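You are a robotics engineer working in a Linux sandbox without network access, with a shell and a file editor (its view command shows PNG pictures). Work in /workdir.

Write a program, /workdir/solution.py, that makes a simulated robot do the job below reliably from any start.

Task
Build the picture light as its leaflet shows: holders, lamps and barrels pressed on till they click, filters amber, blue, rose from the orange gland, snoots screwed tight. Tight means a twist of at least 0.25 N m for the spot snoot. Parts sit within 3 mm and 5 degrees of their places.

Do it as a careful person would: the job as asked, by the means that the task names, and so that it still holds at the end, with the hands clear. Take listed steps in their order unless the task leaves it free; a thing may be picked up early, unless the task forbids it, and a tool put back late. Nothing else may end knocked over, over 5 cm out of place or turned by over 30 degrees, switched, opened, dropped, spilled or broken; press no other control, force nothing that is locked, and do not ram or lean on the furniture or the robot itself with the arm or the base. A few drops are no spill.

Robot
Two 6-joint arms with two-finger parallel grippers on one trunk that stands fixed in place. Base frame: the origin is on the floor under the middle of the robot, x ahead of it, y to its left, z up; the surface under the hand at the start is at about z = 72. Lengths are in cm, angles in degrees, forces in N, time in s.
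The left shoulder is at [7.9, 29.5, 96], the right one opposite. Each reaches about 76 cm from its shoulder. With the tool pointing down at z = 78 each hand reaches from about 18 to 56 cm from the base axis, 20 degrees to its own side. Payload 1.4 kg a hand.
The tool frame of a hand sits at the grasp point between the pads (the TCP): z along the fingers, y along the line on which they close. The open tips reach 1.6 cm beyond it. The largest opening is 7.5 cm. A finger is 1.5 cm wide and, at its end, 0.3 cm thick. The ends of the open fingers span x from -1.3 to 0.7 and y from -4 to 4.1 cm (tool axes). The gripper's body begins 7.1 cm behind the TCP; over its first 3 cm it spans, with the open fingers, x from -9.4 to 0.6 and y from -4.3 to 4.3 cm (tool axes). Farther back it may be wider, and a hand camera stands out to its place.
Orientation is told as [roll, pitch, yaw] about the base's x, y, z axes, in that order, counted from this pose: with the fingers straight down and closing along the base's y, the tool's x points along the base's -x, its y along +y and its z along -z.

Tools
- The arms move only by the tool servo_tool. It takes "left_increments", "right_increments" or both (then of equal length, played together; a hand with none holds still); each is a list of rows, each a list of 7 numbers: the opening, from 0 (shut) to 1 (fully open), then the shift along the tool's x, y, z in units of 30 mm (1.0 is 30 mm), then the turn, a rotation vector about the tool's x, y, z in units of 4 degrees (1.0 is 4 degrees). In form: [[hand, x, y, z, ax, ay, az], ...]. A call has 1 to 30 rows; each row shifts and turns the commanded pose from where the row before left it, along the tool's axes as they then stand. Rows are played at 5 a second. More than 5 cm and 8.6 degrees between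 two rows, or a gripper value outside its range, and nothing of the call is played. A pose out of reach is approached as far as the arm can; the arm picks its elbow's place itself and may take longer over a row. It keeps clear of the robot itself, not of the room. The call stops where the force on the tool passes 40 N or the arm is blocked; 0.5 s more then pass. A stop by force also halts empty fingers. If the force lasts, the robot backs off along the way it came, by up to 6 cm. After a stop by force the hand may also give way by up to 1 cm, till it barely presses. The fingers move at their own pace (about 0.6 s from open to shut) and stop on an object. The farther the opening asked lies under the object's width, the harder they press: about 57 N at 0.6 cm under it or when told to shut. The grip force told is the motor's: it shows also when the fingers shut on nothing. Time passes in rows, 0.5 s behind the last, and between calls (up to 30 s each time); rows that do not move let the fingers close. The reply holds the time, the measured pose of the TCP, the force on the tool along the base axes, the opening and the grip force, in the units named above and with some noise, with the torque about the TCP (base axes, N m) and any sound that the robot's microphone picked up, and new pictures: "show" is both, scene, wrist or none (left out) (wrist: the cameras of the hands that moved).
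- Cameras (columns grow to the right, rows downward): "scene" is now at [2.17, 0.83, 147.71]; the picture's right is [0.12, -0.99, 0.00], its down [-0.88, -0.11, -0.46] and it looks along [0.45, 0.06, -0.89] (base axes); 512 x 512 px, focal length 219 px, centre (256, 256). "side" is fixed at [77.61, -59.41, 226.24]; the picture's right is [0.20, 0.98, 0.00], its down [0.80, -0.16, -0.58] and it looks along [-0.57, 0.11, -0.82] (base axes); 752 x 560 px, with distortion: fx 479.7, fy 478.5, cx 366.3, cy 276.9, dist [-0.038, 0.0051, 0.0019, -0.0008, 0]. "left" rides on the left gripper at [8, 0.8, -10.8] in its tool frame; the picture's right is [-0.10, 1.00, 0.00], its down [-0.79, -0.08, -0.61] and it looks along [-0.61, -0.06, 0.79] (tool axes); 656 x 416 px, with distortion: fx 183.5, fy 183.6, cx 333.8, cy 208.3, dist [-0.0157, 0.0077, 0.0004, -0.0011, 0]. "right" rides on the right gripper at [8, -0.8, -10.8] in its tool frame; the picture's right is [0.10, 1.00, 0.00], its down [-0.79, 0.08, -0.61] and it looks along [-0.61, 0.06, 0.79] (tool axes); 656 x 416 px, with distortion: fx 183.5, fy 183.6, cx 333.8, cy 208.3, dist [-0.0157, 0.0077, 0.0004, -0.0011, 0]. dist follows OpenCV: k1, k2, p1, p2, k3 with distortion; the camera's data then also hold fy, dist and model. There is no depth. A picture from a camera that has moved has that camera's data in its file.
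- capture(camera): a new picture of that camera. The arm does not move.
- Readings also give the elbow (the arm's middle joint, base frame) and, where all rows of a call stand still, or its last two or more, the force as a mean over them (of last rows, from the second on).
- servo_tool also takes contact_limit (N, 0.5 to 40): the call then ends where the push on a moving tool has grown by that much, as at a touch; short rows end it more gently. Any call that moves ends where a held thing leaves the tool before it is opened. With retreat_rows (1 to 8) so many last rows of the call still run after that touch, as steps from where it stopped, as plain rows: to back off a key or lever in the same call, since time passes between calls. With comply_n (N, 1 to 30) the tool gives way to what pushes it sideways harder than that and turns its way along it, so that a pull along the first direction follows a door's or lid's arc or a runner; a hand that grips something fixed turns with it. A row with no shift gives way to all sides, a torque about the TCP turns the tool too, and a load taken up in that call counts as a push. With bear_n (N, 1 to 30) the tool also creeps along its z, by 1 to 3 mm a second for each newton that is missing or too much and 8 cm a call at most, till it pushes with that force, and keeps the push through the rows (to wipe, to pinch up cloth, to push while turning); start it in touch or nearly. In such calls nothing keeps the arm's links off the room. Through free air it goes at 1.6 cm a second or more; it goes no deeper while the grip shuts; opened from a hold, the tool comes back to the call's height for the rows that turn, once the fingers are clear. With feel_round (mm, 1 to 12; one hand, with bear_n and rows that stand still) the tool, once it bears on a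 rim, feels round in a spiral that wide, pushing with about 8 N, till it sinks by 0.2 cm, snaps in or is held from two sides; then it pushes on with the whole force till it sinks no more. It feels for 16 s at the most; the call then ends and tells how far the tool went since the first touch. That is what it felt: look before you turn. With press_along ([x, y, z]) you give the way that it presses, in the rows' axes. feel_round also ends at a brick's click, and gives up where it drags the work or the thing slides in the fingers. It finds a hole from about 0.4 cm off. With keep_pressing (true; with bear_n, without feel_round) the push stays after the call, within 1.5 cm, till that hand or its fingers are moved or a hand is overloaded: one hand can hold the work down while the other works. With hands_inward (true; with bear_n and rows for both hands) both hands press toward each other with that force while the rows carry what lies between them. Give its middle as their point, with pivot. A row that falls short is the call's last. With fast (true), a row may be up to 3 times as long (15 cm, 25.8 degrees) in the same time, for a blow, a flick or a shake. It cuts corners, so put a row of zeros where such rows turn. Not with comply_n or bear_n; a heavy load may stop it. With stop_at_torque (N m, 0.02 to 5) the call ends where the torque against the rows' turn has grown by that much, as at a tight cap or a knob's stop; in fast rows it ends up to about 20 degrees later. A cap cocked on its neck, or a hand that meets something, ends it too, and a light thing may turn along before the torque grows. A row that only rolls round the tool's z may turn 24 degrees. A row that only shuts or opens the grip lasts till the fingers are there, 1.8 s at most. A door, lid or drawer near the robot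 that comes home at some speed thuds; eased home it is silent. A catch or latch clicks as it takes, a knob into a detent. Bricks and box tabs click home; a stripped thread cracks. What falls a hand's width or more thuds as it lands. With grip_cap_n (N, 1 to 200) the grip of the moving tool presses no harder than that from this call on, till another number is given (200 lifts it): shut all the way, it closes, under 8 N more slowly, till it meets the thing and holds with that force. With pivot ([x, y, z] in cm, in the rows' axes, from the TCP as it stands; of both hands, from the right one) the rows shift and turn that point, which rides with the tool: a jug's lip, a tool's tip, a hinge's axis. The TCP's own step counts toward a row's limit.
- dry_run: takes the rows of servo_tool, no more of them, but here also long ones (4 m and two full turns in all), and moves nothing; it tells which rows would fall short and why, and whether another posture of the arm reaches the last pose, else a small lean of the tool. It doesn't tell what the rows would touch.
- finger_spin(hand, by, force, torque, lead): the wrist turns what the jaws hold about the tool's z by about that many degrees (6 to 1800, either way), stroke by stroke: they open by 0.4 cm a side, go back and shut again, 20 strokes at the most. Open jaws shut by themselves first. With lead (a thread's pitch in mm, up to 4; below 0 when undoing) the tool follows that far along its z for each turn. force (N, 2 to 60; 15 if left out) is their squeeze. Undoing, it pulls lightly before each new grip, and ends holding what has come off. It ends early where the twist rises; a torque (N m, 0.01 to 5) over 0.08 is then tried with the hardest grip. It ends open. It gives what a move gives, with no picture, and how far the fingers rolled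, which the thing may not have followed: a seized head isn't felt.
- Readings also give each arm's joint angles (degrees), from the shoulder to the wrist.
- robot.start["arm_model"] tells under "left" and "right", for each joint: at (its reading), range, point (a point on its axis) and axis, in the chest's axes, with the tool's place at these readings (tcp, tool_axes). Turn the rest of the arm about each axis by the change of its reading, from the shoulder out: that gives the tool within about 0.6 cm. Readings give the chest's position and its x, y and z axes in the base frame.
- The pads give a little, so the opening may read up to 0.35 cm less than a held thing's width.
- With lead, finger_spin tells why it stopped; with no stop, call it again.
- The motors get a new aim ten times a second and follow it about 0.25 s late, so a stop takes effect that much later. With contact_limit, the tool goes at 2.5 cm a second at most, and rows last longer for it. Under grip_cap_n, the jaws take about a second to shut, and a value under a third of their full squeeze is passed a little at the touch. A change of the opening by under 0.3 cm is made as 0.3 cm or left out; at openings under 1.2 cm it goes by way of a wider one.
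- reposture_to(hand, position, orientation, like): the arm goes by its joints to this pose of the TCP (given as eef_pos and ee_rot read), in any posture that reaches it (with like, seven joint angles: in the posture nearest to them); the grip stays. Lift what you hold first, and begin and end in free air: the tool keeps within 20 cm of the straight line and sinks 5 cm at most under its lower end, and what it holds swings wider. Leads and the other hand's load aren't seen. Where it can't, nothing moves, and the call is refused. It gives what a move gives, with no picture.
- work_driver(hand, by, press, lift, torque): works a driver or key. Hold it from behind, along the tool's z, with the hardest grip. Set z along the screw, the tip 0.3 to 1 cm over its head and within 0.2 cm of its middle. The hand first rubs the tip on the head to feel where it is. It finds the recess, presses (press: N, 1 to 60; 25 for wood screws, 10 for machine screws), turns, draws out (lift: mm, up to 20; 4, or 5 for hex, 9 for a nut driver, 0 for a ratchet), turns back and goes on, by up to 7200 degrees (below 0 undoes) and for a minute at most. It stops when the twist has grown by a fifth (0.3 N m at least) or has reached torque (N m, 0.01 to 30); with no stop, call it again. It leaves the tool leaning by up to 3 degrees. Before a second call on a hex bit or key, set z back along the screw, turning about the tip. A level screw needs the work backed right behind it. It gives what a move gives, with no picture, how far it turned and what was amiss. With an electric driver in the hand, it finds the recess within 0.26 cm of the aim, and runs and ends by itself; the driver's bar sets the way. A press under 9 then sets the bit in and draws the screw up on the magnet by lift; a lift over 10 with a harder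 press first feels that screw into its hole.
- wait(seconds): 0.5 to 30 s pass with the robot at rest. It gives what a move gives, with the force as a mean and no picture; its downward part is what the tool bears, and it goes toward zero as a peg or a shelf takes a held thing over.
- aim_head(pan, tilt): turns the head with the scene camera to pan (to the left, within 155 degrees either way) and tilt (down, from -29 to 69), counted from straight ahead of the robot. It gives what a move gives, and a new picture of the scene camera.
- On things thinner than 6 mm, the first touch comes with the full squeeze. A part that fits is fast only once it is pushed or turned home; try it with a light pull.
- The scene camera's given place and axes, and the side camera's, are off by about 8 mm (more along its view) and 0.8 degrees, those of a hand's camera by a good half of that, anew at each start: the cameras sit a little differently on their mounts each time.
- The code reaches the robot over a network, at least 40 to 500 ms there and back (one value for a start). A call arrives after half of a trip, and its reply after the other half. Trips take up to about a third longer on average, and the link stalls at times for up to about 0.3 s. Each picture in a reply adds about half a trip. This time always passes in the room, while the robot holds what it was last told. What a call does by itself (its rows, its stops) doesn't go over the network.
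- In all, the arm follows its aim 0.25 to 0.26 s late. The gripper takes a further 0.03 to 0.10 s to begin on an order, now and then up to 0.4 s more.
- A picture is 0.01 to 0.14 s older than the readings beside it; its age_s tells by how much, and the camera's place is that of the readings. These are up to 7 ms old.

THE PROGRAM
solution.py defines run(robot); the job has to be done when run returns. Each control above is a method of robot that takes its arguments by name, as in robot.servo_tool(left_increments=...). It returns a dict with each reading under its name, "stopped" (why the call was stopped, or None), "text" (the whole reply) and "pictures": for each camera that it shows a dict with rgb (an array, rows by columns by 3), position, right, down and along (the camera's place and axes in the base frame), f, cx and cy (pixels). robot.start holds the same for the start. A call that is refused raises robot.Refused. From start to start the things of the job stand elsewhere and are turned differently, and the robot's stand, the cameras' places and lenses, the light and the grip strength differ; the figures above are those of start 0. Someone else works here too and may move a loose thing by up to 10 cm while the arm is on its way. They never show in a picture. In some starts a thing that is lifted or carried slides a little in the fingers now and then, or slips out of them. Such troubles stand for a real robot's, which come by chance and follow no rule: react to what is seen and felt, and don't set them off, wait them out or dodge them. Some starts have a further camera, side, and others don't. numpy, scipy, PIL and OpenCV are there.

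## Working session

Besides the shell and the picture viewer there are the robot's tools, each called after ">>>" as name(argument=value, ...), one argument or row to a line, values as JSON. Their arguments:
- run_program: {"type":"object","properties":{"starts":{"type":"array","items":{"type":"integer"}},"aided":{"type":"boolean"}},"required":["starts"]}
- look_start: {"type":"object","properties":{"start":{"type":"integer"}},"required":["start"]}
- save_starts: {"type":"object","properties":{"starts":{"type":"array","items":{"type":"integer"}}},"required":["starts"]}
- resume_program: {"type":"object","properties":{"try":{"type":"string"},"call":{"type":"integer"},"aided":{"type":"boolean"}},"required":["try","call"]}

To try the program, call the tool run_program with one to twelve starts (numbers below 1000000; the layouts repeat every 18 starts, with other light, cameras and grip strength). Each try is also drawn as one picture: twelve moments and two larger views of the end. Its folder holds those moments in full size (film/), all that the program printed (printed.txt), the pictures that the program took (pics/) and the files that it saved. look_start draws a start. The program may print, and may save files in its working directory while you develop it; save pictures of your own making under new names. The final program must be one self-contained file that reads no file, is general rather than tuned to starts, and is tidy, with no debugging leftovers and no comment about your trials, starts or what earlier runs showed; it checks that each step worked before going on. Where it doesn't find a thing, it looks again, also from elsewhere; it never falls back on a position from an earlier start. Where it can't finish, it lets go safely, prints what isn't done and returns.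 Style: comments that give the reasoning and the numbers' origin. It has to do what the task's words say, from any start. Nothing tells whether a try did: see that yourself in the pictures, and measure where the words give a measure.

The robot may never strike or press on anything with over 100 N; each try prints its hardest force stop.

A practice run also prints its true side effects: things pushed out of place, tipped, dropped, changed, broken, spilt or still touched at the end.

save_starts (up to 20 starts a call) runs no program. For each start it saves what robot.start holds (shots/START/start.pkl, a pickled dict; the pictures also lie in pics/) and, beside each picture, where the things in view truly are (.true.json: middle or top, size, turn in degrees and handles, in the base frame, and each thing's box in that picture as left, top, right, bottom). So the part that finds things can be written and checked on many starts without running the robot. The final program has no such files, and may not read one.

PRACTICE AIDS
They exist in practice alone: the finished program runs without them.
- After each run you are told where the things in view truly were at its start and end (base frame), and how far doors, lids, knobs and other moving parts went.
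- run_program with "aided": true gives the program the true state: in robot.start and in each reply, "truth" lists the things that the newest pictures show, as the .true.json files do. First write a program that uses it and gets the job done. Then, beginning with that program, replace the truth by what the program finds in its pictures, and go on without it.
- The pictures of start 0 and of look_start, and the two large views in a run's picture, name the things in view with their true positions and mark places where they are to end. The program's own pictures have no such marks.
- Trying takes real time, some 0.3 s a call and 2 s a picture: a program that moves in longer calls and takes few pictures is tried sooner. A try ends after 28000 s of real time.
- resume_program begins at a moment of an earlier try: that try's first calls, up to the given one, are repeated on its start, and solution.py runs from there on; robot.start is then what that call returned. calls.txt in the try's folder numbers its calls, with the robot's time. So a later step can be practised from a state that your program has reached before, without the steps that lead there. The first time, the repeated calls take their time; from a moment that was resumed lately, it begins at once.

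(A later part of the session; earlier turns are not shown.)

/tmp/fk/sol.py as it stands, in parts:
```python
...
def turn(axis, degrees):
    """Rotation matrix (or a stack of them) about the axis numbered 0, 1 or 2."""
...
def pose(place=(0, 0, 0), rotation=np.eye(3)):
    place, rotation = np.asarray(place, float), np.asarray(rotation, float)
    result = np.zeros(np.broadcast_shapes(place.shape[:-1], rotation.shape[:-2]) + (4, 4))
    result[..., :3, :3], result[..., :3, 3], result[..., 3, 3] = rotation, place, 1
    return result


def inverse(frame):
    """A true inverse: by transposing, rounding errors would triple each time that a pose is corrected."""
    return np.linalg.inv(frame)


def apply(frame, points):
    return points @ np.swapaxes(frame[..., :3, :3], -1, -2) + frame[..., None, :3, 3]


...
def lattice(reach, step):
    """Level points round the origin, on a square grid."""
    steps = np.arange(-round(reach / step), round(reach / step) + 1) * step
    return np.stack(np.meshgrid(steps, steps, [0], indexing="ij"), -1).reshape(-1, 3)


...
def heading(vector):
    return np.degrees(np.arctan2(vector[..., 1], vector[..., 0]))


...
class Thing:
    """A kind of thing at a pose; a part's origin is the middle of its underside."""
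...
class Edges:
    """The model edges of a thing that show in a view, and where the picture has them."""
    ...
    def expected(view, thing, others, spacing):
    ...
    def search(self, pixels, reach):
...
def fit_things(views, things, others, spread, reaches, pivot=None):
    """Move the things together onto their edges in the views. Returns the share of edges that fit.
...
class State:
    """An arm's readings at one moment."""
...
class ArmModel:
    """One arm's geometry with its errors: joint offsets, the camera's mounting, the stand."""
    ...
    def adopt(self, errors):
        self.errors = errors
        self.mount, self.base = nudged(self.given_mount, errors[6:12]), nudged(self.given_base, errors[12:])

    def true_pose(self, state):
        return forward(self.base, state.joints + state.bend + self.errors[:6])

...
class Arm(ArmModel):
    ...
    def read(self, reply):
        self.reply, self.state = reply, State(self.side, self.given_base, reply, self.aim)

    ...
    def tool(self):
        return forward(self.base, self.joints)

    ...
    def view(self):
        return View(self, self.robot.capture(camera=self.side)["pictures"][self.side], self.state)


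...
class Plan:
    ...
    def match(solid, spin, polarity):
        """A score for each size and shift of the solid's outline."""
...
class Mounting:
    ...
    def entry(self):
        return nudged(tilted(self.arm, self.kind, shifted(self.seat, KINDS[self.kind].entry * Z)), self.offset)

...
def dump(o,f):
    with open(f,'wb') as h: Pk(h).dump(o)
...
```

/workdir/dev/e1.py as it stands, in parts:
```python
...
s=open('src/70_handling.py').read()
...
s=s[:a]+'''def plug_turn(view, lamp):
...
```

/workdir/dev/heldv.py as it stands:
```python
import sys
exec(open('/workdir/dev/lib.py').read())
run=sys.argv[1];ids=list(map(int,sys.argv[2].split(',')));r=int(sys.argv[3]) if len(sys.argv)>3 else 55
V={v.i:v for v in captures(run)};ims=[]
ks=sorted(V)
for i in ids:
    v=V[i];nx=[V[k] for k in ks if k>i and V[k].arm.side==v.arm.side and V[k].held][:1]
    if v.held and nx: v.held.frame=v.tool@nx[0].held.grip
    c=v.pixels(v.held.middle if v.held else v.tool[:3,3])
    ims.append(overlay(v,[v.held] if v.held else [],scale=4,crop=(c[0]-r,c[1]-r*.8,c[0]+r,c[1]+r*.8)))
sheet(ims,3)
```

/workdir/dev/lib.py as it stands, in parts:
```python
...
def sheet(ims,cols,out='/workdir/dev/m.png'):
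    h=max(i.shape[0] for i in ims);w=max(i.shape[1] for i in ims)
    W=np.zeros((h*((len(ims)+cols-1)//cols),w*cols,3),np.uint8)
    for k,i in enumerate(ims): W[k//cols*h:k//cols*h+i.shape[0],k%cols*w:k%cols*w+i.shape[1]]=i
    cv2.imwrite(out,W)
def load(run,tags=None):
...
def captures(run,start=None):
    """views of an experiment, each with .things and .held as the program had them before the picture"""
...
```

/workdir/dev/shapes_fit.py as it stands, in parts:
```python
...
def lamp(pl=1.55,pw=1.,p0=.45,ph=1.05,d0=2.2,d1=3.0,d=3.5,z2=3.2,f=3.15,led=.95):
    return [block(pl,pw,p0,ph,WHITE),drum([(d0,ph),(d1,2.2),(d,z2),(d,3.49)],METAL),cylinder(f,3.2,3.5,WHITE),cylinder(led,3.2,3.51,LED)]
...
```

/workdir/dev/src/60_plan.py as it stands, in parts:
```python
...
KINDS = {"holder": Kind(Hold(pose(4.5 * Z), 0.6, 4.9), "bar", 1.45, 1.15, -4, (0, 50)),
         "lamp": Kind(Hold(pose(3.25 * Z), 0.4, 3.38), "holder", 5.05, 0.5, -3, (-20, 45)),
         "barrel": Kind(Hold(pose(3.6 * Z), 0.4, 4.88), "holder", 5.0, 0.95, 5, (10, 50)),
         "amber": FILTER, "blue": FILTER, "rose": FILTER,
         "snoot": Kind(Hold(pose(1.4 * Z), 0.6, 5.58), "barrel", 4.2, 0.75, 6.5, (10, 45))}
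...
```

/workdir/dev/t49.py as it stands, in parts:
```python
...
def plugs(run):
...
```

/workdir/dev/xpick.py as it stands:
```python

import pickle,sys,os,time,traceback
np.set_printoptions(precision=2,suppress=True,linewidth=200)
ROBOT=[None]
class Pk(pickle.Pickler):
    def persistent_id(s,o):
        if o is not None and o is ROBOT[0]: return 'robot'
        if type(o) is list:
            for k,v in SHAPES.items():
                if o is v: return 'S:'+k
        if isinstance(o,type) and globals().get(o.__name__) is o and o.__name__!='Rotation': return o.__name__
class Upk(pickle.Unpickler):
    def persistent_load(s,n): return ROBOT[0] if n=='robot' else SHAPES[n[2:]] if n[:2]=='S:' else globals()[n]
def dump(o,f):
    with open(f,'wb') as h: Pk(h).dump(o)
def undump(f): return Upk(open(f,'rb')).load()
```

```bash
cd /workdir; export OMP_NUM_THREADS=1; sed -n '150,160p' runs/046_start114/out.txt | cut -c1-170; python3 dev/heldv.py 046_start114 320,331,333 45
```

```text
[302 591s] seen 1 0.29 [-0.18  0.36  0.01] [ 0.02 -0.02 -0.  ]
[311 603s] seen 3 0.66 [-0.02 -0.    0.04] [0.01 0.01 0.  ]
[315 607s] round [0.99 0.89]
[316 612s] reach [-0.24 -0.46 -0.26] step [ 0.01  1.78  0.   -1.4  -0.01 -0.01] lag [-0.09  1.47 -0.34 -0.87  0.32  0.13] lean [-0.14  0.23  0.32]
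[317 617s] reach [-0.09 -0.11  0.01] step [ 0.01  1.54  0.   -1.22 -0.01 -0.01] lag [ 0.42  1.56  0.06 -1.06 -0.76 -0.51] lean [ 0.52 -0.31 -0.18]
[318 618s] width 3.43
[320 620s] held lamp [0.69 0.69 0.2  0.08 0.19 0.27 0.42 0.17 0.25 0.48 0.08 0.04] lean 25.5 moved [-0.13  0.15  0.07]
[320 620s] round [0.96 0.86]
[325 631s] plug 0.31 13.6 [37.95 -0.2  90.87] 17.0
[331 644s] held lamp [0.75 0.69] lean 25.4 moved [-0.01  0.02  0.  ]
[331 644s] bar 1.0
```

View /workdir/dev/m.png

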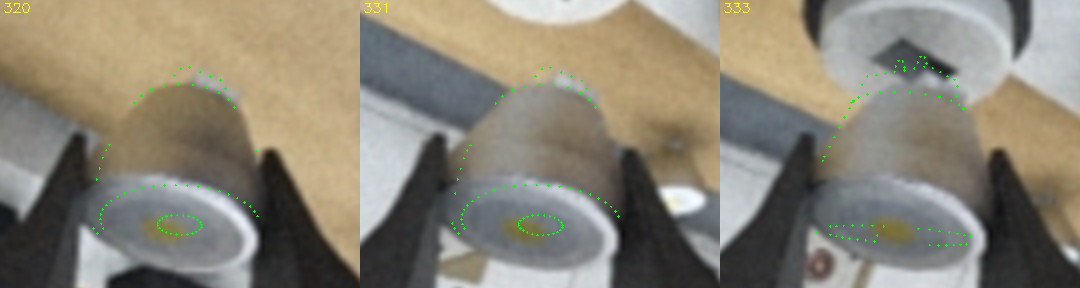

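```bash
cd /workdir; export OMP_NUM_THREADS=1; cp -r dev/src dev/old/src_1228g; cat > /tmp/rolltest.py <<'E'
import sys
exec(open('/workdir/dev/lib.py').read())
class B:
    def __init__(s,v): s.v=v
    def scene(s,*but): return [t for t in s.v.things]
def trial(v,fresh):
    held=v.held; g0=held.grip; hold=KINDS[held.kind].hold
    axes=turn(2, heading(v.tool[:3, 1]) - 90); out=[]
    for k,roll in enumerate((0,0,-10,10)):
        spread = ((0.3, 0.3, 0.03) if fresh else (0.02, 0.1, 0.3)) + ((2, 2, 3) if k else (0.2, 0.4, 1 + 2 * fresh))
        centre=(v.tool@g0@hold.frame)[:3,3]
        held.frame = pose(centre,axes@turn(0,roll)@axes.T)@pose(-centre)@v.tool@g0
        pivot = pose(centre, axes)
        share = fit_things([v], [held], v.things, spread, (5, 4, 3, 2, 1.5), pivot)
        out.append((round(share,2),round(float(np.degrees(np.arcsin((inverse(v.tool)@held.frame)[1,2]))),1)))
    return out
for run in sys.argv[1:]:
    seen=None
    for v in captures(run):
        if not v.held or v.held.kind!='lamp': seen=None; continue
        fresh=seen is None; seen=(seen or 0)+1
        if seen>3: continue
        o=trial(v,fresh)
        if o[0][0]<0.72 or max(o[2][0],o[3][0])>o[0][0]+0.05: print(run[-8:],v.i,'F' if fresh else ' ',[(float(a),b) for a,b in o],flush=True)
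E
(python3 /tmp/rolltest.py 046_start114 046_start108 046_start109 046_start110 046_start111 046_start112 044_start91 > /tmp/r1.txt 2>&1 &  python3 /tmp/rolltest.py 046_start113 046_start115 046_start116 046_start117 046_start118 046_start119 045_start99 > /tmp/r2.txt 2>&1; wait); cat /tmp/r1.txt /tmp/r2.txt | cut -c1-130 | head -90
```

```text
start114 320 F [(0.54, -0.0), (0.61, -4.4), (0.57, 7.2), (0.67, -8.7)]
start114 331 F [(0.6, -0.1), (0.6, -3.1), (0.67, 8.0), (0.63, -8.3)]
start114 333   [(0.55, -0.1), (0.56, -3.0), (0.46, 7.2), (0.52, -11.5)]
start114 427 F [(0.64, -0.1), (0.75, 0.2), (0.59, 5.5), (0.44, -5.8)]
start114 429   [(0.78, -0.9), (0.76, -0.9), (0.73, 5.7), (0.84, -3.7)]
start114 631 F [(0.68, -1.6), (0.74, -0.8), (0.66, 2.0), (0.64, -6.7)]
start114 634   [(0.6, -1.6), (0.7, -0.2), (0.58, 2.1), (0.53, -8.3)]
start108 329 F [(0.82, 0.6), (0.93, -1.2), (0.88, 0.7), (0.95, -2.3)]
start108 333   [(0.51, -0.9), (0.51, 2.1), (0.58, 3.9), (0.84, -5.0)]
start108 361 F [(0.82, -1.4), (0.85, -1.2), (0.88, -0.9), (0.78, -1.6)]
start108 365   [(0.76, -1.6), (0.8, -1.5), (0.82, -1.5), (0.69, -2.1)]
start108 399 F [(0.63, -0.3), (0.56, 0.5), (0.51, 6.6), (0.48, -7.0)]
start108 402   [(0.71, -0.3), (0.75, 0.0), (0.74, 5.0), (0.67, -4.2)]
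start108 414 F [(0.72, 0.0), (0.96, 2.1), (0.96, 4.7), (0.69, -7.2)]
start109 207 F [(0.68, -0.0), (0.72, -1.4), (0.71, 6.8), (0.79, -4.8)]
start109 211   [(0.68, 0.0), (0.75, -1.2), (0.65, 8.3), (0.63, -4.5)]
start109 227 F [(0.64, -0.0), (0.87, -0.4), (0.68, 5.2), (0.65, -5.7)]
start109 294 F [(0.69, -1.8), (0.7, -2.1), (0.73, -1.4), (0.74, -2.7)]
start109 305 F [(0.53, -1.8), (0.61, -2.2), (0.51, 3.3), (0.6, -8.1)]
start109 308   [(0.62, -1.8), (0.65, -2.4), (0.43, 4.0), (0.55, -9.5)]
start110 330 F [(0.53, -0.0), (0.6, 0.4), (0.51, 6.7), (0.63, -5.2)]
start110 344   [(0.74, 0.4), (0.73, -0.3), (0.82, 5.5), (0.76, -3.7)]
start110 372 F [(0.68, -0.0), (0.74, 1.1), (0.71, 5.8), (0.76, -3.9)]
start110 383 F [(0.63, -0.1), (0.81, 0.5), (0.68, 6.1), (0.47, -7.1)]
start110 433 F [(0.72, -0.0), (0.75, -0.0), (0.77, 2.7), (0.81, -4.6)]
start110 445 F [(0.71, -0.1), (0.71, 0.2), (0.61, 3.9), (0.6, -2.4)]
start111 296 F [(0.7, -0.0), (0.71, 1.4), (0.67, 6.3), (0.51, -7.7)]
start111 311   [(0.71, -0.1), (0.68, -1.2), (0.71, 6.3), (0.65, -4.9)]
start111 334 F [(0.66, -0.0), (0.63, -0.4), (0.4, 8.5), (0.57, -9.4)]
start111 356 F [(0.71, 0.0), (0.78, -0.7), (0.45, 9.4), (0.76, -6.3)]
start111 367   [(0.67, -0.0), (0.65, -1.3), (0.51, 7.5), (0.7, -7.1)]
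start111 436   [(0.52, 0.6), (0.57, -0.6), (0.49, 10.5), (0.6, -6.7)]
start111 446   [(0.62, -2.9), (0.62, -4.1), (0.75, 2.6), (0.57, -12.8)]
start112 271 F [(0.91, -0.0), (0.99, -1.1), (0.87, 4.8), (0.98, -3.0)]
start112 308 F [(0.67, -0.1), (0.65, -1.0), (0.71, 5.1), (0.71, -3.5)]
start112 310   [(0.73, -0.1), (0.83, -1.8), (0.79, 4.8), (0.71, -4.9)]
start112 350 F [(0.68, 1.3), (0.73, 1.3), (0.75, 3.2), (0.74, -0.7)]
start112 397 F [(0.67, -2.2), (0.8, -0.8), (0.72, 2.0), (0.41, -10.7)]
start112 400   [(0.56, -0.7), (0.58, 0.2), (0.5, 5.2), (0.46, -8.7)]
_start91 275 F [(0.71, 0.0), (0.78, 1.6), (0.67, 6.7), (0.61, -6.9)]
_start91 286 F [(0.59, 1.5), (0.65, 1.8), (0.46, 11.8), (0.72, -6.0)]
_start91 292   [(0.47, 1.6), (0.58, 2.4), (0.57, 9.7), (0.62, -5.0)]
_start91 313   [(0.65, 3.2), (0.66, 3.0), (0.54, 11.1), (0.54, -4.4)]
_start91 443 F [(0.27, 3.1), (0.3, 3.3), (0.28, 5.9), (0.33, -3.4)]
_start91 459 F [(0.49, 3.3), (0.53, 2.3), (0.68, 13.1), (0.55, -4.5)]
_start91 1373 F [(0.68, 1.1), (0.7, 2.1), (0.75, 2.1), (0.62, 0.9)]
_start91 1377   [(0.75, 1.1), (0.76, 1.2), (0.82, 1.5), (0.73, 0.8)]
start113 255 F [(0.67, -0.0), (0.65, 0.4), (0.58, 6.0), (0.75, -6.8)]
start113 257   [(0.56, -0.0), (0.7, -0.2), (0.53, 6.4), (0.63, -7.7)]
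start113 273 F [(0.5, 0.0), (0.64, 0.3), (0.69, 7.0), (0.53, -6.3)]
start113 286   [(0.67, 0.3), (0.72, 1.6), (0.68, 8.5), (0.62, -8.9)]
start113 305 F [(0.63, -0.0), (0.67, 1.5), (0.63, 4.9), (0.7, -3.1)]
start113 316 F [(0.74, -0.1), (0.72, -0.2), (0.51, 7.1), (0.84, -3.3)]
start113 318   [(0.73, -0.1), (0.79, 1.7), (0.79, 4.2), (0.73, -3.6)]
start115 280 F [(0.64, -0.0), (0.66, 0.8), (0.59, 6.3), (0.74, -5.2)]
start115 293   [(0.85, 0.1), (0.9, 0.4), (0.73, 7.0), (0.93, -2.2)]
start115 326 F [(0.69, -0.1), (0.67, 0.8), (0.83, 6.6), (0.47, -9.1)]
start115 329   [(0.7, 0.0), (0.55, 2.1), (0.53, 7.1), (0.55, -5.3)]
start115 342   [(0.79, 0.0), (0.83, 0.5), (0.85, 7.9), (0.67, -3.6)]
start116 280 F [(0.68, -2.1), (0.69, -2.2), (0.71, 1.7), (0.68, -4.3)]
start116 327 F [(0.77, -0.0), (0.92, -1.7), (0.63, 7.0), (0.96, -5.5)]
start117 344   [(0.66, 0.1), (0.62, -0.0), (0.49, 8.4), (0.46, -6.8)]
start117 384 F [(0.59, -0.0), (0.71, 1.3), (0.71, 3.8), (0.73, -4.5)]
start117 395 F [(0.5, 1.3), (0.63, -0.6), (0.44, 11.1), (0.59, -4.0)]
start117 443 F [(0.55, 0.0), (0.68, 0.4), (1.0, 9.2), (0.86, -9.2)]
start117 454 F [(0.76, 0.5), (0.75, 2.7), (0.82, 6.5), (0.59, -4.8)]
start117 511 F [(0.55, -0.1), (0.6, -0.4), (0.52, 4.9), (0.49, -5.8)]
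start117 513   [(0.68, -0.1), (0.67, -0.3), (0.67, 4.3), (0.42, -10.0)]
start118 404 F [(0.53, -0.8), (0.6, -0.3), (0.6, -1.2), (0.56, -0.2)]
start118 408   [(0.62, -0.6), (0.77, -0.8), (0.71, -1.0), (0.6, 0.8)]
start118 522   [(0.61, -0.2), (0.61, -0.3), (0.4, 6.9), (0.56, -7.4)]
start119 298 F [(0.7, 0.0), (0.62, 3.2), (0.67, 7.0), (0.55, -5.8)]
start119 309 F [(0.56, -0.0), (0.66, 0.7), (0.64, 5.1), (0.49, -6.1)]
start119 313   [(0.6, -0.0), (0.59, -0.0), (0.51, 6.7), (0.48, -6.9)]
start119 327   [(0.68, -0.0), (0.7, -0.1), (0.63, 6.6), (0.58, -7.5)]
_start99 320 F [(0.78, -0.0), (0.76, 1.8), (0.86, 5.3), (0.64, -6.2)]
_start99 424 F [(0.51, -0.0), (0.54, -0.4), (0.39, 6.3), (0.45, -5.8)]
_start99 435 F [(0.6, 0.0), (0.54, 1.0), (0.59, 5.1), (0.47, -8.7)]
_start99 439   [(0.48, 0.0), (0.5, 0.6), (0.4, 7.3), (0.45, -8.9)]
_start99 449   [(0.46, 0.0), (0.52, -1.3), (0.47, 7.6), (0.45, -6.0)]
_start99 485   [(0.64, -0.0), (0.68, 0.8), (0.58, 6.5), (0.51, -5.9)]
_start99 498   [(0.67, -0.0), (0.8, 0.4), (0.72, 5.6), (0.65, -6.0)]
_start99 517 F [(0.45, 0.0), (0.54, -0.9), (0.32, 8.4), (0.59, -7.6)]
_start99 531   [(0.48, -1.0), (0.53, -2.2), (0.42, 9.2), (0.39, -8.6)]
```

```bash
cd /workdir; for r in 043 044 045 046; do cat runs/${r}_start*/out.txt | grep TROUBLE | sed 's/^\[[^]]*\] //' | sed 's/row [0-9]*/row N/; s/(left hand)//; s/(right hand)//' | cut -c1-90 | sort | uniq -c | sort -rn | head -14; echo; done; grep -l "left the\|leaves the tool\|slipped" runs/04[0-6]_start*/out.txt
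```

```text
     21 TROUBLE no rose was found
     15 TROUBLE a straight way leaves the arm's reach
     10 TROUBLE no clear way leads there
      9 TROUBLE the lamp does not find its socket
      8 TROUBLE the hand is held up on its way
      7 TROUBLE the lamp is not where it was
      4 TROUBLE something lies under the rose
      3 TROUBLE the rose does not lie as it should on its barrel
      2 TROUBLE the rose is not where it was
      2 TROUBLE the fingers did not close on the rose as planned
      2 TROUBLE the blue does not find its socket
      2 TROUBLE a pose was out of reach
      1 TROUBLE the snoot does not find its barrel
      1 TROUBLE the holder is not where it was

      8 TROUBLE the lamp does not find its socket 
      6 TROUBLE the snoot does not find its barrel 
      6 TROUBLE no hand can get at the lamp 
      4 TROUBLE the holder does not find its socket 
      3 TROUBLE the holder is not where it was 
      3 TROUBLE the fingers did not close on the rose as planned 
      2 TROUBLE the snoot does not lie as it should on its barrel 
      2 TROUBLE the blue does not lie as it should on its barrel 
      2 TROUBLE stopped in row N : the held thing left the tool; the commanded pose is now the mea
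      2 TROUBLE no clear way leads there 
      1 TROUBLE the snoot is not where it was 
      1 TROUBLE the lamp's plug does not show clearly 
      1 TROUBLE the fingers did not close on the lamp as planned 
      1 TROUBLE stopped in row N : the force on the tool changed by as much as was asked; the comm

      4 TROUBLE no hand can get at the snoot 
      4 TROUBLE a straight way leaves the arm's reach 
      3 TROUBLE the holder is not where it was 
      2 TROUBLE the snoot is not where it was 
      2 TROUBLE the lamp does not find its socket 
      2 TROUBLE the holder does not find its socket 
      2 TROUBLE the barrel is not where it was 
      2 TROUBLE stopped in row N : the held thing left the tool; the commanded pose is now the mea
      2 TROUBLE something lies under the holder 
      1 TROUBLE the snoot does not find its barrel 
      1 TROUBLE the lamp is not where it was 
      1 TROUBLE the blue does not lie as it should on its barrel 
      1 TROUBLE the blue does not find its socket 
      1 TROUBLE the barrel does not pass over its lamp 

     13 TROUBLE no lamp was found 
      2 TROUBLE the lamp is not where it was 
      2 TROUBLE the lamp does not find its socket 
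      2 TROUBLE the holder is not where it was 
      2 TROUBLE stopped in row N : the held thing left the tool; the commanded pose is now the mea
      1 TROUBLE the snoot does not find its barrel 
      1 TROUBLE the rose does not find its socket 
      1 TROUBLE the holder does not find its socket 
      1 TROUBLE the fingers did not close on the rose as planned 
      1 TROUBLE the fingers did not close on the lamp as planned 
      1 TROUBLE the fingers did not close on the amber as planned 
      1 TROUBLE the blue is not where it was 
      1 TROUBLE the blue does not find its socket 
      1 TROUBLE the barrel does not find its socket 

runs/040_start47/out.txt
runs/040_start51/out.txt
runs/043_start74/out.txt
runs/044_start92/out.txt
runs/044_start93/out.txt
runs/045_start96/out.txt
runs/045_start99/out.txt
runs/046_start112/out.txt
runs/046_start118/out.txt
```

```bash
cd /workdir; cat dev/src/40_arm.py dev/src/45_motion.py
```

```text
# ---------------------------------------------------------------------------
# The arms: what the readings truly mean
# ---------------------------------------------------------------------------

# The true joints differ from the read ones by an offset, found anew at each start, and by
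# two small terms that belong to the build (fitted to camera poses): a sag under the weight
# that a joint carries, in degrees per N m, and a share of the joint's lag behind its aim.
SAG = np.array([0, 0.05, -0.08, 0.5, 1.4, 0])
PLAY = np.array([-0.35, -0.08, -0.05, -0.08, -0.15, -0.1])
LINK_WEIGHTS = np.array([14.7, 9.8, 4.4, 3.9, 7.8])  # N


def sag(base, joints):
    frames = joint_frames(base, joints)
    at = [frame[:3, 3] for frame in frames]
    middles = np.array([(at[1] + at[2]) / 2, (at[2] + at[3]) / 2, at[3], at[4], at[5] + 6.5 * frames[6][:3, 2]])
    torques = [np.cross(middles[max(k - 1, 0):] - at[k], -Z).T @ LINK_WEIGHTS[max(k - 1, 0):]
               @ frames[k][:3, axis] / 100 for k, axis in enumerate(JOINT_AXES)]
    return SAG * torques


def read_pose(reply, side):
    rotation = Rotation.from_euler("xyz", reply[side + "_ee_rot"], degrees=True).as_matrix()
    return pose(reply[side + "_eef_pos"], rotation @ FINGERS_DOWN)


class State:
    """An arm's readings at one moment."""

    def __init__(self, side, base, reply, aim):
        self.read = read_pose(reply, side)
        self.joints = backward(base, self.read)
        self.lag = np.zeros(6) if aim is None else backward(base, aim) - self.joints
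        self.bend = sag(base, self.joints) + PLAY * np.clip(self.lag, -1, 1)
        self.width, self.grip = reply[side + "_width"], reply[side + "_grip_force"]
        self.force = np.array(reply.get(side + "_mean force", reply[side + "_contact_force"]))
        self.torque = np.array(reply[side + "_torque"])


class ArmModel:
    """One arm's geometry with its errors: joint offsets, the camera's mounting, the stand."""

    # Usual size and spread of the errors (cm and degrees), fitted to pictures of the bar.
    USUAL = np.array([0] * 12 + [0, 0, -0.5, 0, -0.7, 0])
    SPREAD = np.array([1.5, 0.5, 1, 2, 2, 2.2] + [0.4] * 3 + [0.3] * 3 + [0.2, 0.25, 0.3, 0.25, 0.25, 0.01])

    def __init__(self, side, start):
        self.side = side
        swing_axis, shoulder = start["arm_model"][side]["point"][:2]
        self.given_base = pose(np.round(start["chest position"], 1) + [*swing_axis[:2], shoulder[2]])
        picture = start["pictures"][side]
        axes = Rotation.from_matrix(np.stack([picture[k] for k in ("right", "down", "along")], 1))
        self.given_mount = inverse(read_pose(start, side)) @ pose(picture["position"], axes.as_matrix())
        self.adopt(self.USUAL)

    def adopt(self, errors):
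        self.errors = errors
        self.mount, self.base = nudged(self.given_mount, errors[6:12]), nudged(self.given_base, errors[12:])

    def true_pose(self, state):
        return forward(self.base, state.joints + state.bend + self.errors[:6])

# How far a joint that has slid comes to rest short of its aim (degrees), and the motors'
# springs (N m a degree). Both were measured; the springs by pressing on the board.
FRICTION = np.array([0.33, 1.2, 1.0, 0.65, 0.6, 0.65])
SPRINGS = np.radians([80, 80, 80, 10, 10, 10])


class Trouble(Exception):
    """A step did not go as planned; the caller looks again and plans anew."""


class Arm(ArmModel):
    """An arm that is told true poses: it allows for the readings' errors and for friction."""

    def __init__(self, robot, side):
        super().__init__(side, robot.start)
        self.robot, self.aim, self.opening, self.other, self.held = robot, None, FULL_OPENING, None, None
        self.outward, self.clicks = 1 if side == "left" else -1, 0
        self.task, self.failed = None, []  # the tool pose that it now works at, and those where work failed
        # Friction varies, so it is learnt in use: for steady sliding, and for the wrist's small steps.
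        self.friction, self.lags = FRICTION.copy(), FRICTION.copy()
        self.read(robot.start)

    def read(self, reply):
        self.reply, self.state = reply, State(self.side, self.given_base, reply, self.aim)

    @property
    def joints(self):
        return self.state.joints + self.state.bend + self.errors[:6]

    @property
    def tool(self):
        return forward(self.base, self.joints)

    def call(self, control, **arguments):
        try:
            reply = getattr(self.robot, control)(**arguments)
        except self.robot.Refused as refusal:
            raise Trouble(str(refusal)) from refusal
        self.clicks += "snap" in reply["text"]
        self.read(reply)
        self.other.read(reply)
        return reply

    def forget_aim(self):
        """Where the commanded pose is not known, make it the read one."""
        self.aim = self.state.read
        with suppress(Trouble):
            self.call("reposture_to", hand=self.side, position=self.reply[self.side + "_eef_pos"],
                      orientation=self.reply[self.side + "_ee_rot"])

    def trust(self, view):
        """Shift the model so that it has the hand where this fitted view has it."""
        self.base = view.tool @ inverse(self.true_pose(view.state)) @ self.base

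    def lead(self, joints, point, force):
        """How far ahead to aim the joints to press at a point with this force (or each of several)."""
        return np.degrees(force @ jacobian(self.base, joints, point)[..., :3, :]) / 100 / SPRINGS

    def aims_along(self, path, stride, push=0.0):
        """The angles to command so that the true joints go through the path's corners."""
        corners = [self.joints, *path]
        steps = [corners[0]]
        for first, last in zip(corners, corners[1:]):
            tools = forward(self.base, np.linspace(first, last, 9))
            length = np.linalg.norm(np.diff(tools[:, :3, 3], axis=0), axis=1).max()
            angle = np.linalg.norm(to_vector(tools[1:, :3, :3] @ inverse(tools[:-1])[:, :3, :3]), axis=1).max()
            count = int(np.ceil(8 * max(length / stride, angle / (2 * stride), 1e-3)))
            steps.extend(np.linspace(first, last, count + 1)[1:])
        aims, ahead, resting = [], np.zeros(6), steps[0]
        for step in steps[1:]:
            # A joint that is to move is aimed ahead by its friction; the others rest.
            moving = np.abs(step - resting) > 0.1
            ahead = np.where(moving, self.friction * np.sign(step - resting), ahead)
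            resting = np.where(moving, step, resting)
            lead = ahead + self.lead(step, forward(self.base, step)[:3, 3], -push * Z)
            aims.append(step - self.errors[:6] - sag(self.base, step) - PLAY * np.clip(lead, -1, 1) + lead)
        return np.array(aims)

    def row(self, first, last):
        step = inverse(first) @ last
        return np.r_[self.opening / FULL_OPENING, step[:3, 3] / 3, to_vector(step[:3, :3]) / 4].tolist()

    def allows(self, path, push=0.0):
        """Ask the robot whether it would go this way and push at its end, or stop short of its own body."""
        aims = self.aims_along(path, 4.0)
        if push:
            aims = np.r_[aims, aims[-1] + np.outer(np.linspace(0.25, 1, 4), self.lead(path[-1], forward(self.base, path[-1])[:3, 3], -push * Z))]
        chosen = np.unique(np.linspace(0, len(aims) - 1, 30).round().astype(int))
        poses = [self.aim, *forward(self.given_base, aims[chosen])]
        rows = [self.row(first, last) for first, last in zip(poses, poses[1:])]
        return "fall short" not in self.robot.dry_run(**{self.side + "_increments": rows})["text"]

    def send(self, aims, rest, **options):
        """Command these angles one after the other, then rest some rows for the arm to settle."""
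        poses = [self.aim]
        for aim in forward(self.given_base, np.reshape(aims, (-1, 6))):
            first, step = poses[-1], inverse(poses[-1]) @ aim
            # A row may be 5 cm and 8.6 degrees long.
            count = int(max(np.linalg.norm(step[:3, 3]) / 4.8, np.linalg.norm(to_vector(step[:3, :3])) / 8.4)) + 1
            poses += [between(first, aim, (k + 1) / count) for k in range(count)]
        poses += poses[-1:] * rest
        for first in range(0, len(poses) - 1, 30):
            batch = poses[first:first + 31]
            rows = [self.row(before, after) for before, after in zip(batch, batch[1:])]
            try:
                self.aim = batch[-1]
                reply = self.call("servo_tool", **{self.side + "_increments": rows}, **options)
            except Trouble:
                self.aim = batch[0]
                raise
            if reply["stopped"] or "out of reach" in reply["text"]:
                # Either leaves the commanded poses of both arms elsewhere than they were sent.
                self.forget_aim()
                self.other.forget_aim()
                raise Trouble(reply["stopped"] or "a pose was out of reach")
        return reply

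    def follow(self, path, stride=4.0, rest=3, push=0.0, **options):
        """Go through these true joint angles, `stride` cm a row."""
        return self.send(self.aims_along(path, stride, push), rest, **options)

    def line_to(self, *goals):
        """The joints along straight lines from the tool through the goals."""
        tools = [self.tool]
        for goal in goals:
            first, step = tools[-1], inverse(tools[-1]) @ goal
            count = int(max(np.linalg.norm(step[:3, 3]) / 1.5, np.linalg.norm(to_vector(step[:3, :3])) / 7)) + 1
            tools += [between(first, goal, (k + 1) / count) for k in range(count)]
        path = backward(self.base, np.array(tools[1:]))
        if joint_room(path).min() < -4:
            raise Trouble("a straight way leaves the arm's reach")
        # The wrist works at about the shoulder's height, so going up or down hardly takes the
        # elbow, which then sticks and jumps. It stays at rest, or else it turns early and steadily.
        start, change = self.joints[2], path[-1, 2] - self.joints[2]
        for elbows in (np.full(len(path), start), start + change * np.minimum(np.linspace(0, 1.5, len(path) + 1)[1:], 1)):
            steady = np.array([with_elbow(self.base, joints, elbow) for joints, elbow in zip(path, elbows)])
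            leans = np.abs((steady - path)[:, 1:4].sum(1))
            if leans[-1] < 2.5 and leans.max() < 6 and joint_room(steady).min() > -4:
                return list(steady)
        return list(path)

    def come_down(self, path, **options):
        """Follow a way down and tell how far the TCP ends off it.

        The faster a joint goes, the further it overshoots, so the shoulder always keeps one pace.
        """
        before, goal = forward(self.base, path[-2:])[:, :3, 3]
        stride = 1.45 * np.linalg.norm(goal - before) / max(abs(path[-1][1] - path[-2][1]), 1e-3)
        self.follow(path, np.clip(stride, 0.5, 1.1), **options)
        return self.tool[:3, 3] - goal

    def wiggle(self, point, sideways, inwards=0.0):
        """Bear on the point with 5 N while a side force goes twice round, so that a ring slides off a rim."""
        outwards = unit((point - self.base[:3, 3]) * [1, 1, 0])
        circle = np.r_[np.full(16, sideways), 0][:, None] * (turn(2, 45 * np.arange(1, 18)) @ outwards)
        forces = np.minimum(np.arange(1, 18) / 3, 1)[:, None] * (circle - inwards * outwards - 5 * Z)
        self.send(self.state.joints + self.lead(self.joints, point, forces), 2)

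    def grip(self, opening):
        self.opening = min(opening, FULL_OPENING)
        try:
            self.send([], 4)
        except Trouble:  # the hand was wedged off its aim, and is now aimed where it stands
            self.send([], 4)

    def view(self):
        return View(self, self.robot.capture(camera=self.side)["pictures"][self.side], self.state)


def leaning(arm, place, lean, yaw):
    """The tool at a place, turned by yaw and leaning away from the arm's base."""
    out = turn(2, heading(place - arm.base[:3, 3]))
    return pose(place, out @ turn(1, -lean) @ out.T @ turn(2, yaw) @ FINGERS_DOWN)
```

```bash
cd /workdir; export OMP_NUM_THREADS=1; cat > /tmp/plugs.py <<'E'
import sys,re
exec(open('/workdir/dev/lib.py').read())
out=[]
for d in sorted(glob.glob('/workdir/runs/04[456]_start*')):
    run=os.path.basename(d); L=open(d+'/out.txt').read().split('\n')
    ids=[(int(re.match(r'\[(\d+)',l).group(1)),k) for k,l in enumerate(L) if '] plug ' in l]
    if not ids: continue
    log=pickle.load(open(d+'/log.pkl','rb')); V={v.i:v for v in captures(run)}
    for i,k in ids:
        v=V.get(i)
        if v is None: continue
        S=v.entry['state']; other='left' if v.arm.side=='right' else 'right'
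        if other not in S['held']: continue
        a=ArmModel(other,log[0]['rep']); a.adopt(S['errors'][other]); a.base=S['base'][other]
        tool=a.true_pose(State(other,a.given_base,v.entry['rep'] if 'left_eef_pos' in v.entry['rep'] else [e for e in log[:i] if 'left_eef_pos' in e['rep']][-1]['rep'],[e for e in log[:i] if 'left_eef_pos' in e['rep']][-1]['aim'].get(other)))
        peck=next((l for l in L[k+1:k+14] if 'peck 0' in l),'')
        pecks=0
        for l in L[k+1:]:
            if 'FETCH' in l or '] plug ' in l: break
            pecks+='peck' in l
        v.entry=None
        out.append(dict(run=run,i=i,view=v,tool=tool,grip=S['held'][other][1],line=L[k],peck=peck,pecks=pecks))
pickle.dump(out,open('/tmp/plugs.pkl','wb')); print(len(out))
E
python3 /tmp/plugs.py; cat dev/src/32_fit.py; sed -n 1,75p dev/src/30_view.py
```

```text
132


def edge_match(views, thing, others, shifts, apart=False):
    """How well the pictures bear out the thing's edges (up to 1), for each of these shifts of it.

    With `apart`, each picture counts at the shift that suits it best.
    """
    total, count = np.zeros(len(shifts)), 20  # a few edges alone prove nothing
    for view in views:
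        points, normals, change = Edges.expected(view, thing, others, 4)
        points = apply(thing.frame, points)
        anchors = thing.middle[None] if thing.kind in KINDS else points  # a small thing shifts as a whole in the picture
        pixels = np.round(view.pixels(points) + view.pixels(anchors + shifts[:, None]) - view.pixels(anchors)).astype(int)
        columns, rows = np.moveaxis(np.clip(pixels, 0, view.size - 1), -1, 0)
        slopes, known = view.slopes[rows, columns], np.isfinite(change[:, 0])
        strength = np.einsum("spdc,pdc->sp", slopes, np.float32(normals[..., None] * np.nan_to_num(change)[:, None]))
        # A mirror's outline may or may not show, and in any colour; but it must run the right way.
        across, along = (np.linalg.norm(np.einsum("spdc,pd->spc", slopes[:, ~known], np.float32(way[~known])), axis=-1)
                         for way in (normals, normals[:, ::-1] * [1, -1]))
        strength[:, ~known] = across - 0.5 * along
        weights = np.where(known, 1, 0.4)
        matches = np.tanh(strength / 0.12) @ weights
        total += matches.max() if apart else matches
        count += weights.sum()
    return total / count


def fit_things(views, things, others, spread, reaches, pivot=None):
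    """Move the things together onto their edges in the views. Returns the share of edges that fit.

    They shift and turn within the spread (cm and degrees) along the axes of the pivot, which
    unless it is given lies at the first thing's middle and has the base's axes.
    """
    pivot = pose(things[0].middle) if pivot is None else pivot
    places, step = [inverse(pivot) @ thing.frame for thing in things], np.zeros(6)
    for reach in reaches:
        edges = [(Edges(view, thing, [*things, *others], reach, 2), place)
                 for view in views for thing, place in zip(things, places)]

        def misses(numbers):
            moved = pivot @ nudged(pose(), numbers)
            return np.concatenate([own.misses(moved @ place) for own, place in edges])

        step = robust_step(misses, step, np.array(spread), max(reach / 2.5, 0.7), np.zeros(6))
        for thing, place in zip(things, places):
            thing.frame = pivot @ nudged(pose(), step) @ place
    return np.sum(np.abs(misses(step)) < 1) / max(sum(own.shown for own, _ in edges), 1)


def fit_camera(view, things, others, reaches=(4, 3, 2, 1.5), spread=(0.2, 0.2, 0.2, 0.25, 0.25, 0.25)):
    """Correct the view's camera by the edges of things that are known. Returns their shares that fit."""
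    first, step = view.camera, np.zeros(6)
    for reach in reaches:
        edges = [Edges(view, thing, [*things, *others], reach, 4) for thing in things]

        def by_thing(numbers):
            return [own.misses(thing.frame, nudged(first, numbers)) for own, thing in zip(edges, things)]

        step = robust_step(lambda numbers: np.concatenate(by_thing(numbers)), step, np.array(spread),
                           max(reach / 2.5, 0.7), np.zeros(6))
        view.place(nudged(first, step))
    # Where little of a thing is in the picture, nothing speaks against it.
    return np.array([(np.sum(np.abs(misses) < 1) + 10) / (own.shown + 10) for misses, own in zip(by_thing(step), edges)])

# ---------------------------------------------------------------------------
# Pictures, and fitting a model's edges to them
# ---------------------------------------------------------------------------

# Usual colours of the paints, as tones. Only the direction of the change from one to another is
# used, so the light does not matter. Paints that mirror or vary are left out.
COLOURS = np.full((17, 3), np.nan)
for _paint, _colour in {
        HAND: (45, 45, 48), WOOD: (165, 135, 88), RACK: (130, 82, 50), TABLE: (95, 103, 112),
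        BLACK: (35, 35, 37), WHITE: (215, 215, 213), GREY: (160, 156, 150), HOLE: (85, 80, 72),
        LED: (200, 180, 80), GLAND: (190, 70, 25), AMBER: (225, 130, 35), BLUE: (40, 100, 190),
        ROSE: (180, 75, 120), DULL: (110, 110, 110), MAT: (45, 70, 105)}.items():
    COLOURS[_paint] = np.log(np.add(_colour, 15))
TINTS = [AMBER, BLUE, ROSE]


def contrasts():
    """For each pair of paints, the weights of the colours' changes that tell an edge from one to the other."""
    changes = COLOURS - COLOURS[:, None]
    # The filters are of tinted metal: their light varies fourfold, so they go by their hue. That changes
    # less at an edge, but the wood's grain and the shadows hardly disturb it.
    hues = changes - 0.85 * changes.mean(-1, keepdims=True)
    hues = unit(hues) * np.clip(1.2 / (np.linalg.norm(hues, axis=-1, keepdims=True) + 1e-9), 1, 2.5)
    tinted = np.isin(np.arange(len(COLOURS)), TINTS)
    return np.where((tinted | tinted[:, None])[..., None], hues, unit(changes))


CONTRASTS = contrasts()


class View:
    """One picture of a hand camera, with the readings that tell where it was taken."""

    def __init__(self, arm, picture, state):
        self.arm, self.state, self.rgb = arm, state, picture["rgb"]
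        self.focal = np.array([picture["f"], picture.get("fy", picture["f"])])
        self.centre = np.array([picture["cx"], picture["cy"]]) - 0.4  # told from the first pixel's corner
        self.lens = np.array(picture.get("dist", np.zeros(5)), float)
        self.size = np.array(self.rgb.shape[1::-1])
        self.place()

    def place(self, camera=None):
        self.camera = self.arm.true_pose(self.state) @ self.arm.mount if camera is None else camera
        self.tool = self.camera @ inverse(self.arm.mount)
        self.hand = Thing("hand", self.tool, hand_solids(self.state.width))

    @property
    def eye(self):
        return self.camera[:3, 3]

    @property
    def tones(self):
        """The colours' logarithms, in which differences are alike in light and shade."""
        return np.log(cv2.GaussianBlur(self.rgb.astype(np.float32), (0, 0), 1.0) + 15)

    @cached_property
    def slopes(self):
        """How the tones change along the columns and the rows."""
        return np.stack(np.gradient(self.tones, axis=(1, 0)), 2)

    def bent(self, flat):
        k1, k2, p1, p2, k3 = self.lens
        x, y = flat[..., 0], flat[..., 1]
        r2 = np.minimum(x * x + y * y, 6.0)  # the picture's corners are at 4.7
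        radial = 1 + r2 * (k1 + r2 * (k2 + r2 * k3))
        return np.stack([x * radial + 2 * p1 * x * y + p2 * (r2 + 2 * x * x),
                         y * radial + p1 * (r2 + 2 * y * y) + 2 * p2 * x * y], -1)

    def pixels(self, points, camera=None):
        camera = self.camera if camera is None else camera
        local = (points - camera[:3, 3]) @ camera[:3, :3]
        return self.bent(local[..., :2] / np.maximum(local[..., 2:], 1e-3)) * self.focal + self.centre

    def rays(self, pixels):
```

```bash
cd /workdir; export OMP_NUM_THREADS=1; cat > /tmp/pt.py <<'E'
import sys,re
exec(open('/workdir/dev/lib.py').read())
P=pickle.load(open('/tmp/plugs.pkl','rb'))
def study(view,lamp):
    slopes = view.slopes.mean(-1)
    directions = slopes / np.hypot(np.linalg.norm(slopes, axis=-1, keepdims=True), 0.03)
    middle = view.pixels(lamp.frame[:3, 3])
    shifts = lattice(16, 0.5)[:, None, :2]
    def match(solid, spin, polarity):
        thing = Thing("lamp", lamp.frame @ pose(rotation=turn(2, spin)), [solid])
        points, normals, _ = Edges.expected(view, thing, [], 1.5)
        pixels = view.pixels(apply(thing.frame, points))
        inwards = normals * np.sign(np.sum(normals * (pixels.mean(0) - pixels), 1))[:, None]
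        found = np.array([cv2.remap(directions, np.float32(middle + size * (pixels - middle) + shifts), None, cv2.INTER_LINEAR) for size in (0.92, 0.98, 1.04)])
        along = np.sum(found * inwards[:, ::-1] * [1, -1], -1)
        return np.mean(polarity(np.sum(found * inwards, -1)) - np.abs(along), -1)
    rim = match(lamp.solids[2], 0, np.abs)
    plugs=np.array([match(lamp.solids[0], spin, np.positive) for spin in range(0,180,6)])
    k,s,j=np.unravel_index((plugs+0.5*rim).argmax(),plugs.shape)
    sh=shifts[:,0]; near=np.linalg.norm(sh-sh[j],axis=1)<8
    pj=np.where(near,plugs[:,s].max(0),-9).argmax(); rj=np.where(near,rim[s],-9).argmax()
    return sh[pj],sh[rj],plugs[:,s].max(0)[pj],rim[s][rj],6*plugs[:,s,pj].argmax(),(0.92,.98,1.04)[s]
ims=[];R=[]
for p in P:
    v=p['view'];lamp=Thing('lamp',p['tool']@p['grip'])
    a,b,qa,qb,spin,size=study(v,lamp)
    # into tool axes
    c=lamp.middle; J=np.array([v.pixels(c+0.1*p['tool'][:3,1])-v.pixels(c), v.pixels(c+0.1*np.cross(p['tool'][:3,1],lamp.frame[:3,2]))-v.pixels(c)]).T/0.1
    # the shift itself turns the line of sight
    d=(a-b)-b*2.5/16
    off=np.linalg.solve(J,d); t=np.degrees(off/2.5)
    tt=re.search(r'lamp\[.*? t(\d+)',p['peck'])
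    R.append((p['run'][-8:],p['i'],t.round(0),round(float(qa),2),round(float(qb),2),p['pecks'],tt and tt.group(1),a,b,spin))
pickle.dump(R,open('/tmp/ptr.pkl','wb'))
T=np.array([r[2] for r in R]); print('median',np.median(T,0),'mad',np.median(np.abs(T-np.median(T,0)),0))
for r in R:
    if np.linalg.norm(r[2])>5.5 or r[5]>7: print(*r[:7])
E
python3 /tmp/pt.py
```

```text
median [2. 0.] mad [2. 1.]
_start84 311 [-7. -1.] 0.66 0.68 1 5
_start84 344 [ 5. -5.] 0.68 0.71 1 1
_start85 223 [6. 3.] 0.72 0.67 1 3
_start89 363 [-2. -2.] 0.75 0.68 12 3
_start91 280 [1. 2.] 0.53 0.74 12 7
_start91 430 [ 2. 10.] 0.52 0.29 0 None
_start91 433 [18.  3.] 0.47 0.1 0 None
_start91 436 [-5.  9.] 0.4 0.4 0 None
_start91 453 [ 5. 15.] 0.6 0.58 12 None
_start91 595 [-3. -7.] 0.62 0.61 12 9
_start91 733 [-1. -4.] 0.63 0.63 12 9
_start91 929 [ -8. -11.] 0.64 0.66 12 9
_start91 1114 [ -1. -13.] 0.62 0.76 12 10
_start91 1285 [  1. -16.] 0.57 0.7 1 None
_start93 375 [10.  2.] 0.79 0.63 2 8
_start93 481 [8. 2.] 0.7 0.55 4 4
_start94 344 [3. 2.] 0.75 0.58 12 16
_start95 239 [5. 3.] 0.71 0.69 1 5
_start95 268 [5. 4.] 0.64 0.58 0 6
_start95 322 [ 8. -3.] 0.7 0.6 1 2
start100 499 [7. 5.] 0.69 0.57 1 2
start102 314 [-4. -4.] 0.67 0.59 1 5
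start104 246 [7. 1.] 0.65 0.62 1 3
start106 342 [ 5. -3.] 0.68 0.61 1 3
start107 309 [6. 3.] 0.67 0.67 1 3
start107 342 [ 6. -1.] 0.63 0.59 1 6
_start96 521 [6. 7.] 0.76 0.63 12 None
_start97 285 [6. 2.] 0.73 0.66 3 None
_start97 329 [ 6. -2.] 0.75 0.67 1 None
_start99 314 [ 3. -1.] 0.63 0.57 12 5
_start99 393 [-1.  8.] 0.66 0.58 2 4
_start99 429 [-7.  2.] 0.74 0.59 4 4
_start99 476 [7. 4.] 0.66 0.58 3 2
_start99 522 [8. 1.] 0.79 0.59 1 4
start108 300 [-7.  3.] 0.73 0.72 1 1
start110 439 [ 6. -6.] 0.67 0.48 8 None
start111 427 [3. 2.] 0.64 0.62 12 3
start114 325 [12. 11.] 0.7 0.48 1 None
start114 421 [ 9. 10.] 0.65 0.52 5 None
start114 486 [7. 1.] 0.8 0.61 12 None
start116 252 [-5.  3.] 0.78 0.75 1 4
start117 448 [6. 1.] 0.67 0.57 3 5
start118 512 [7. 1.] 0.73 0.71 1 4
```

```bash
cd /workdir; export OMP_NUM_THREADS=1; cat > /tmp/pv.py <<'E'
import sys,re
exec(open('/workdir/dev/lib.py').read())
P=pickle.load(open('/tmp/plugs.pkl','rb'));R=pickle.load(open('/tmp/ptr.pkl','rb'))
want=[('start114',325),('start114',421),('start114',486),('_start91',453),('_start91',1114),('_start93',375),('_start96',521),('start110',439),('_start94',344),('start100',499),('_start99',393),('start108',300)]
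ims=[]
for p,r in zip(P,R):
    if (r[0],r[1]) not in want: continue
    v=p['view'];F=p['tool']@p['grip'];lamp=Thing('lamp',F);a,b,spin=r[7:10]
    c=v.pixels(lamp.frame[:3,3])+a; S=5;h=30
    im=cv2.resize(v.rgb[...,::-1],None,fx=S,fy=S,interpolation=cv2.INTER_CUBIC)
    for solid,sh,sp,col in ((lamp.solids[0],a,spin,(0,0,255)),(lamp.solids[2],b,0,(0,255,0))):
        t=Thing('lamp',F@pose(rotation=turn(2,sp)),[solid]);pts,_,_=Edges.expected(v,t,[],4)
        for x,y in (v.pixels(apply(t.frame,pts))+sh+.5)*S: cv2.circle(im,(int(x),int(y)),1,col,-1)
    x,y=(c*S).astype(int);im=im[y-h*S:y+h*S,x-h*S:x+h*S].copy();cv2.putText(im,f'{r[0]} {r[1]} {r[2]}',(3,12),0,.45,(0,255,255));ims.append(im)
sheet(ims,4)
E
python3 /tmp/pv.py
```

```text
(no output)
```

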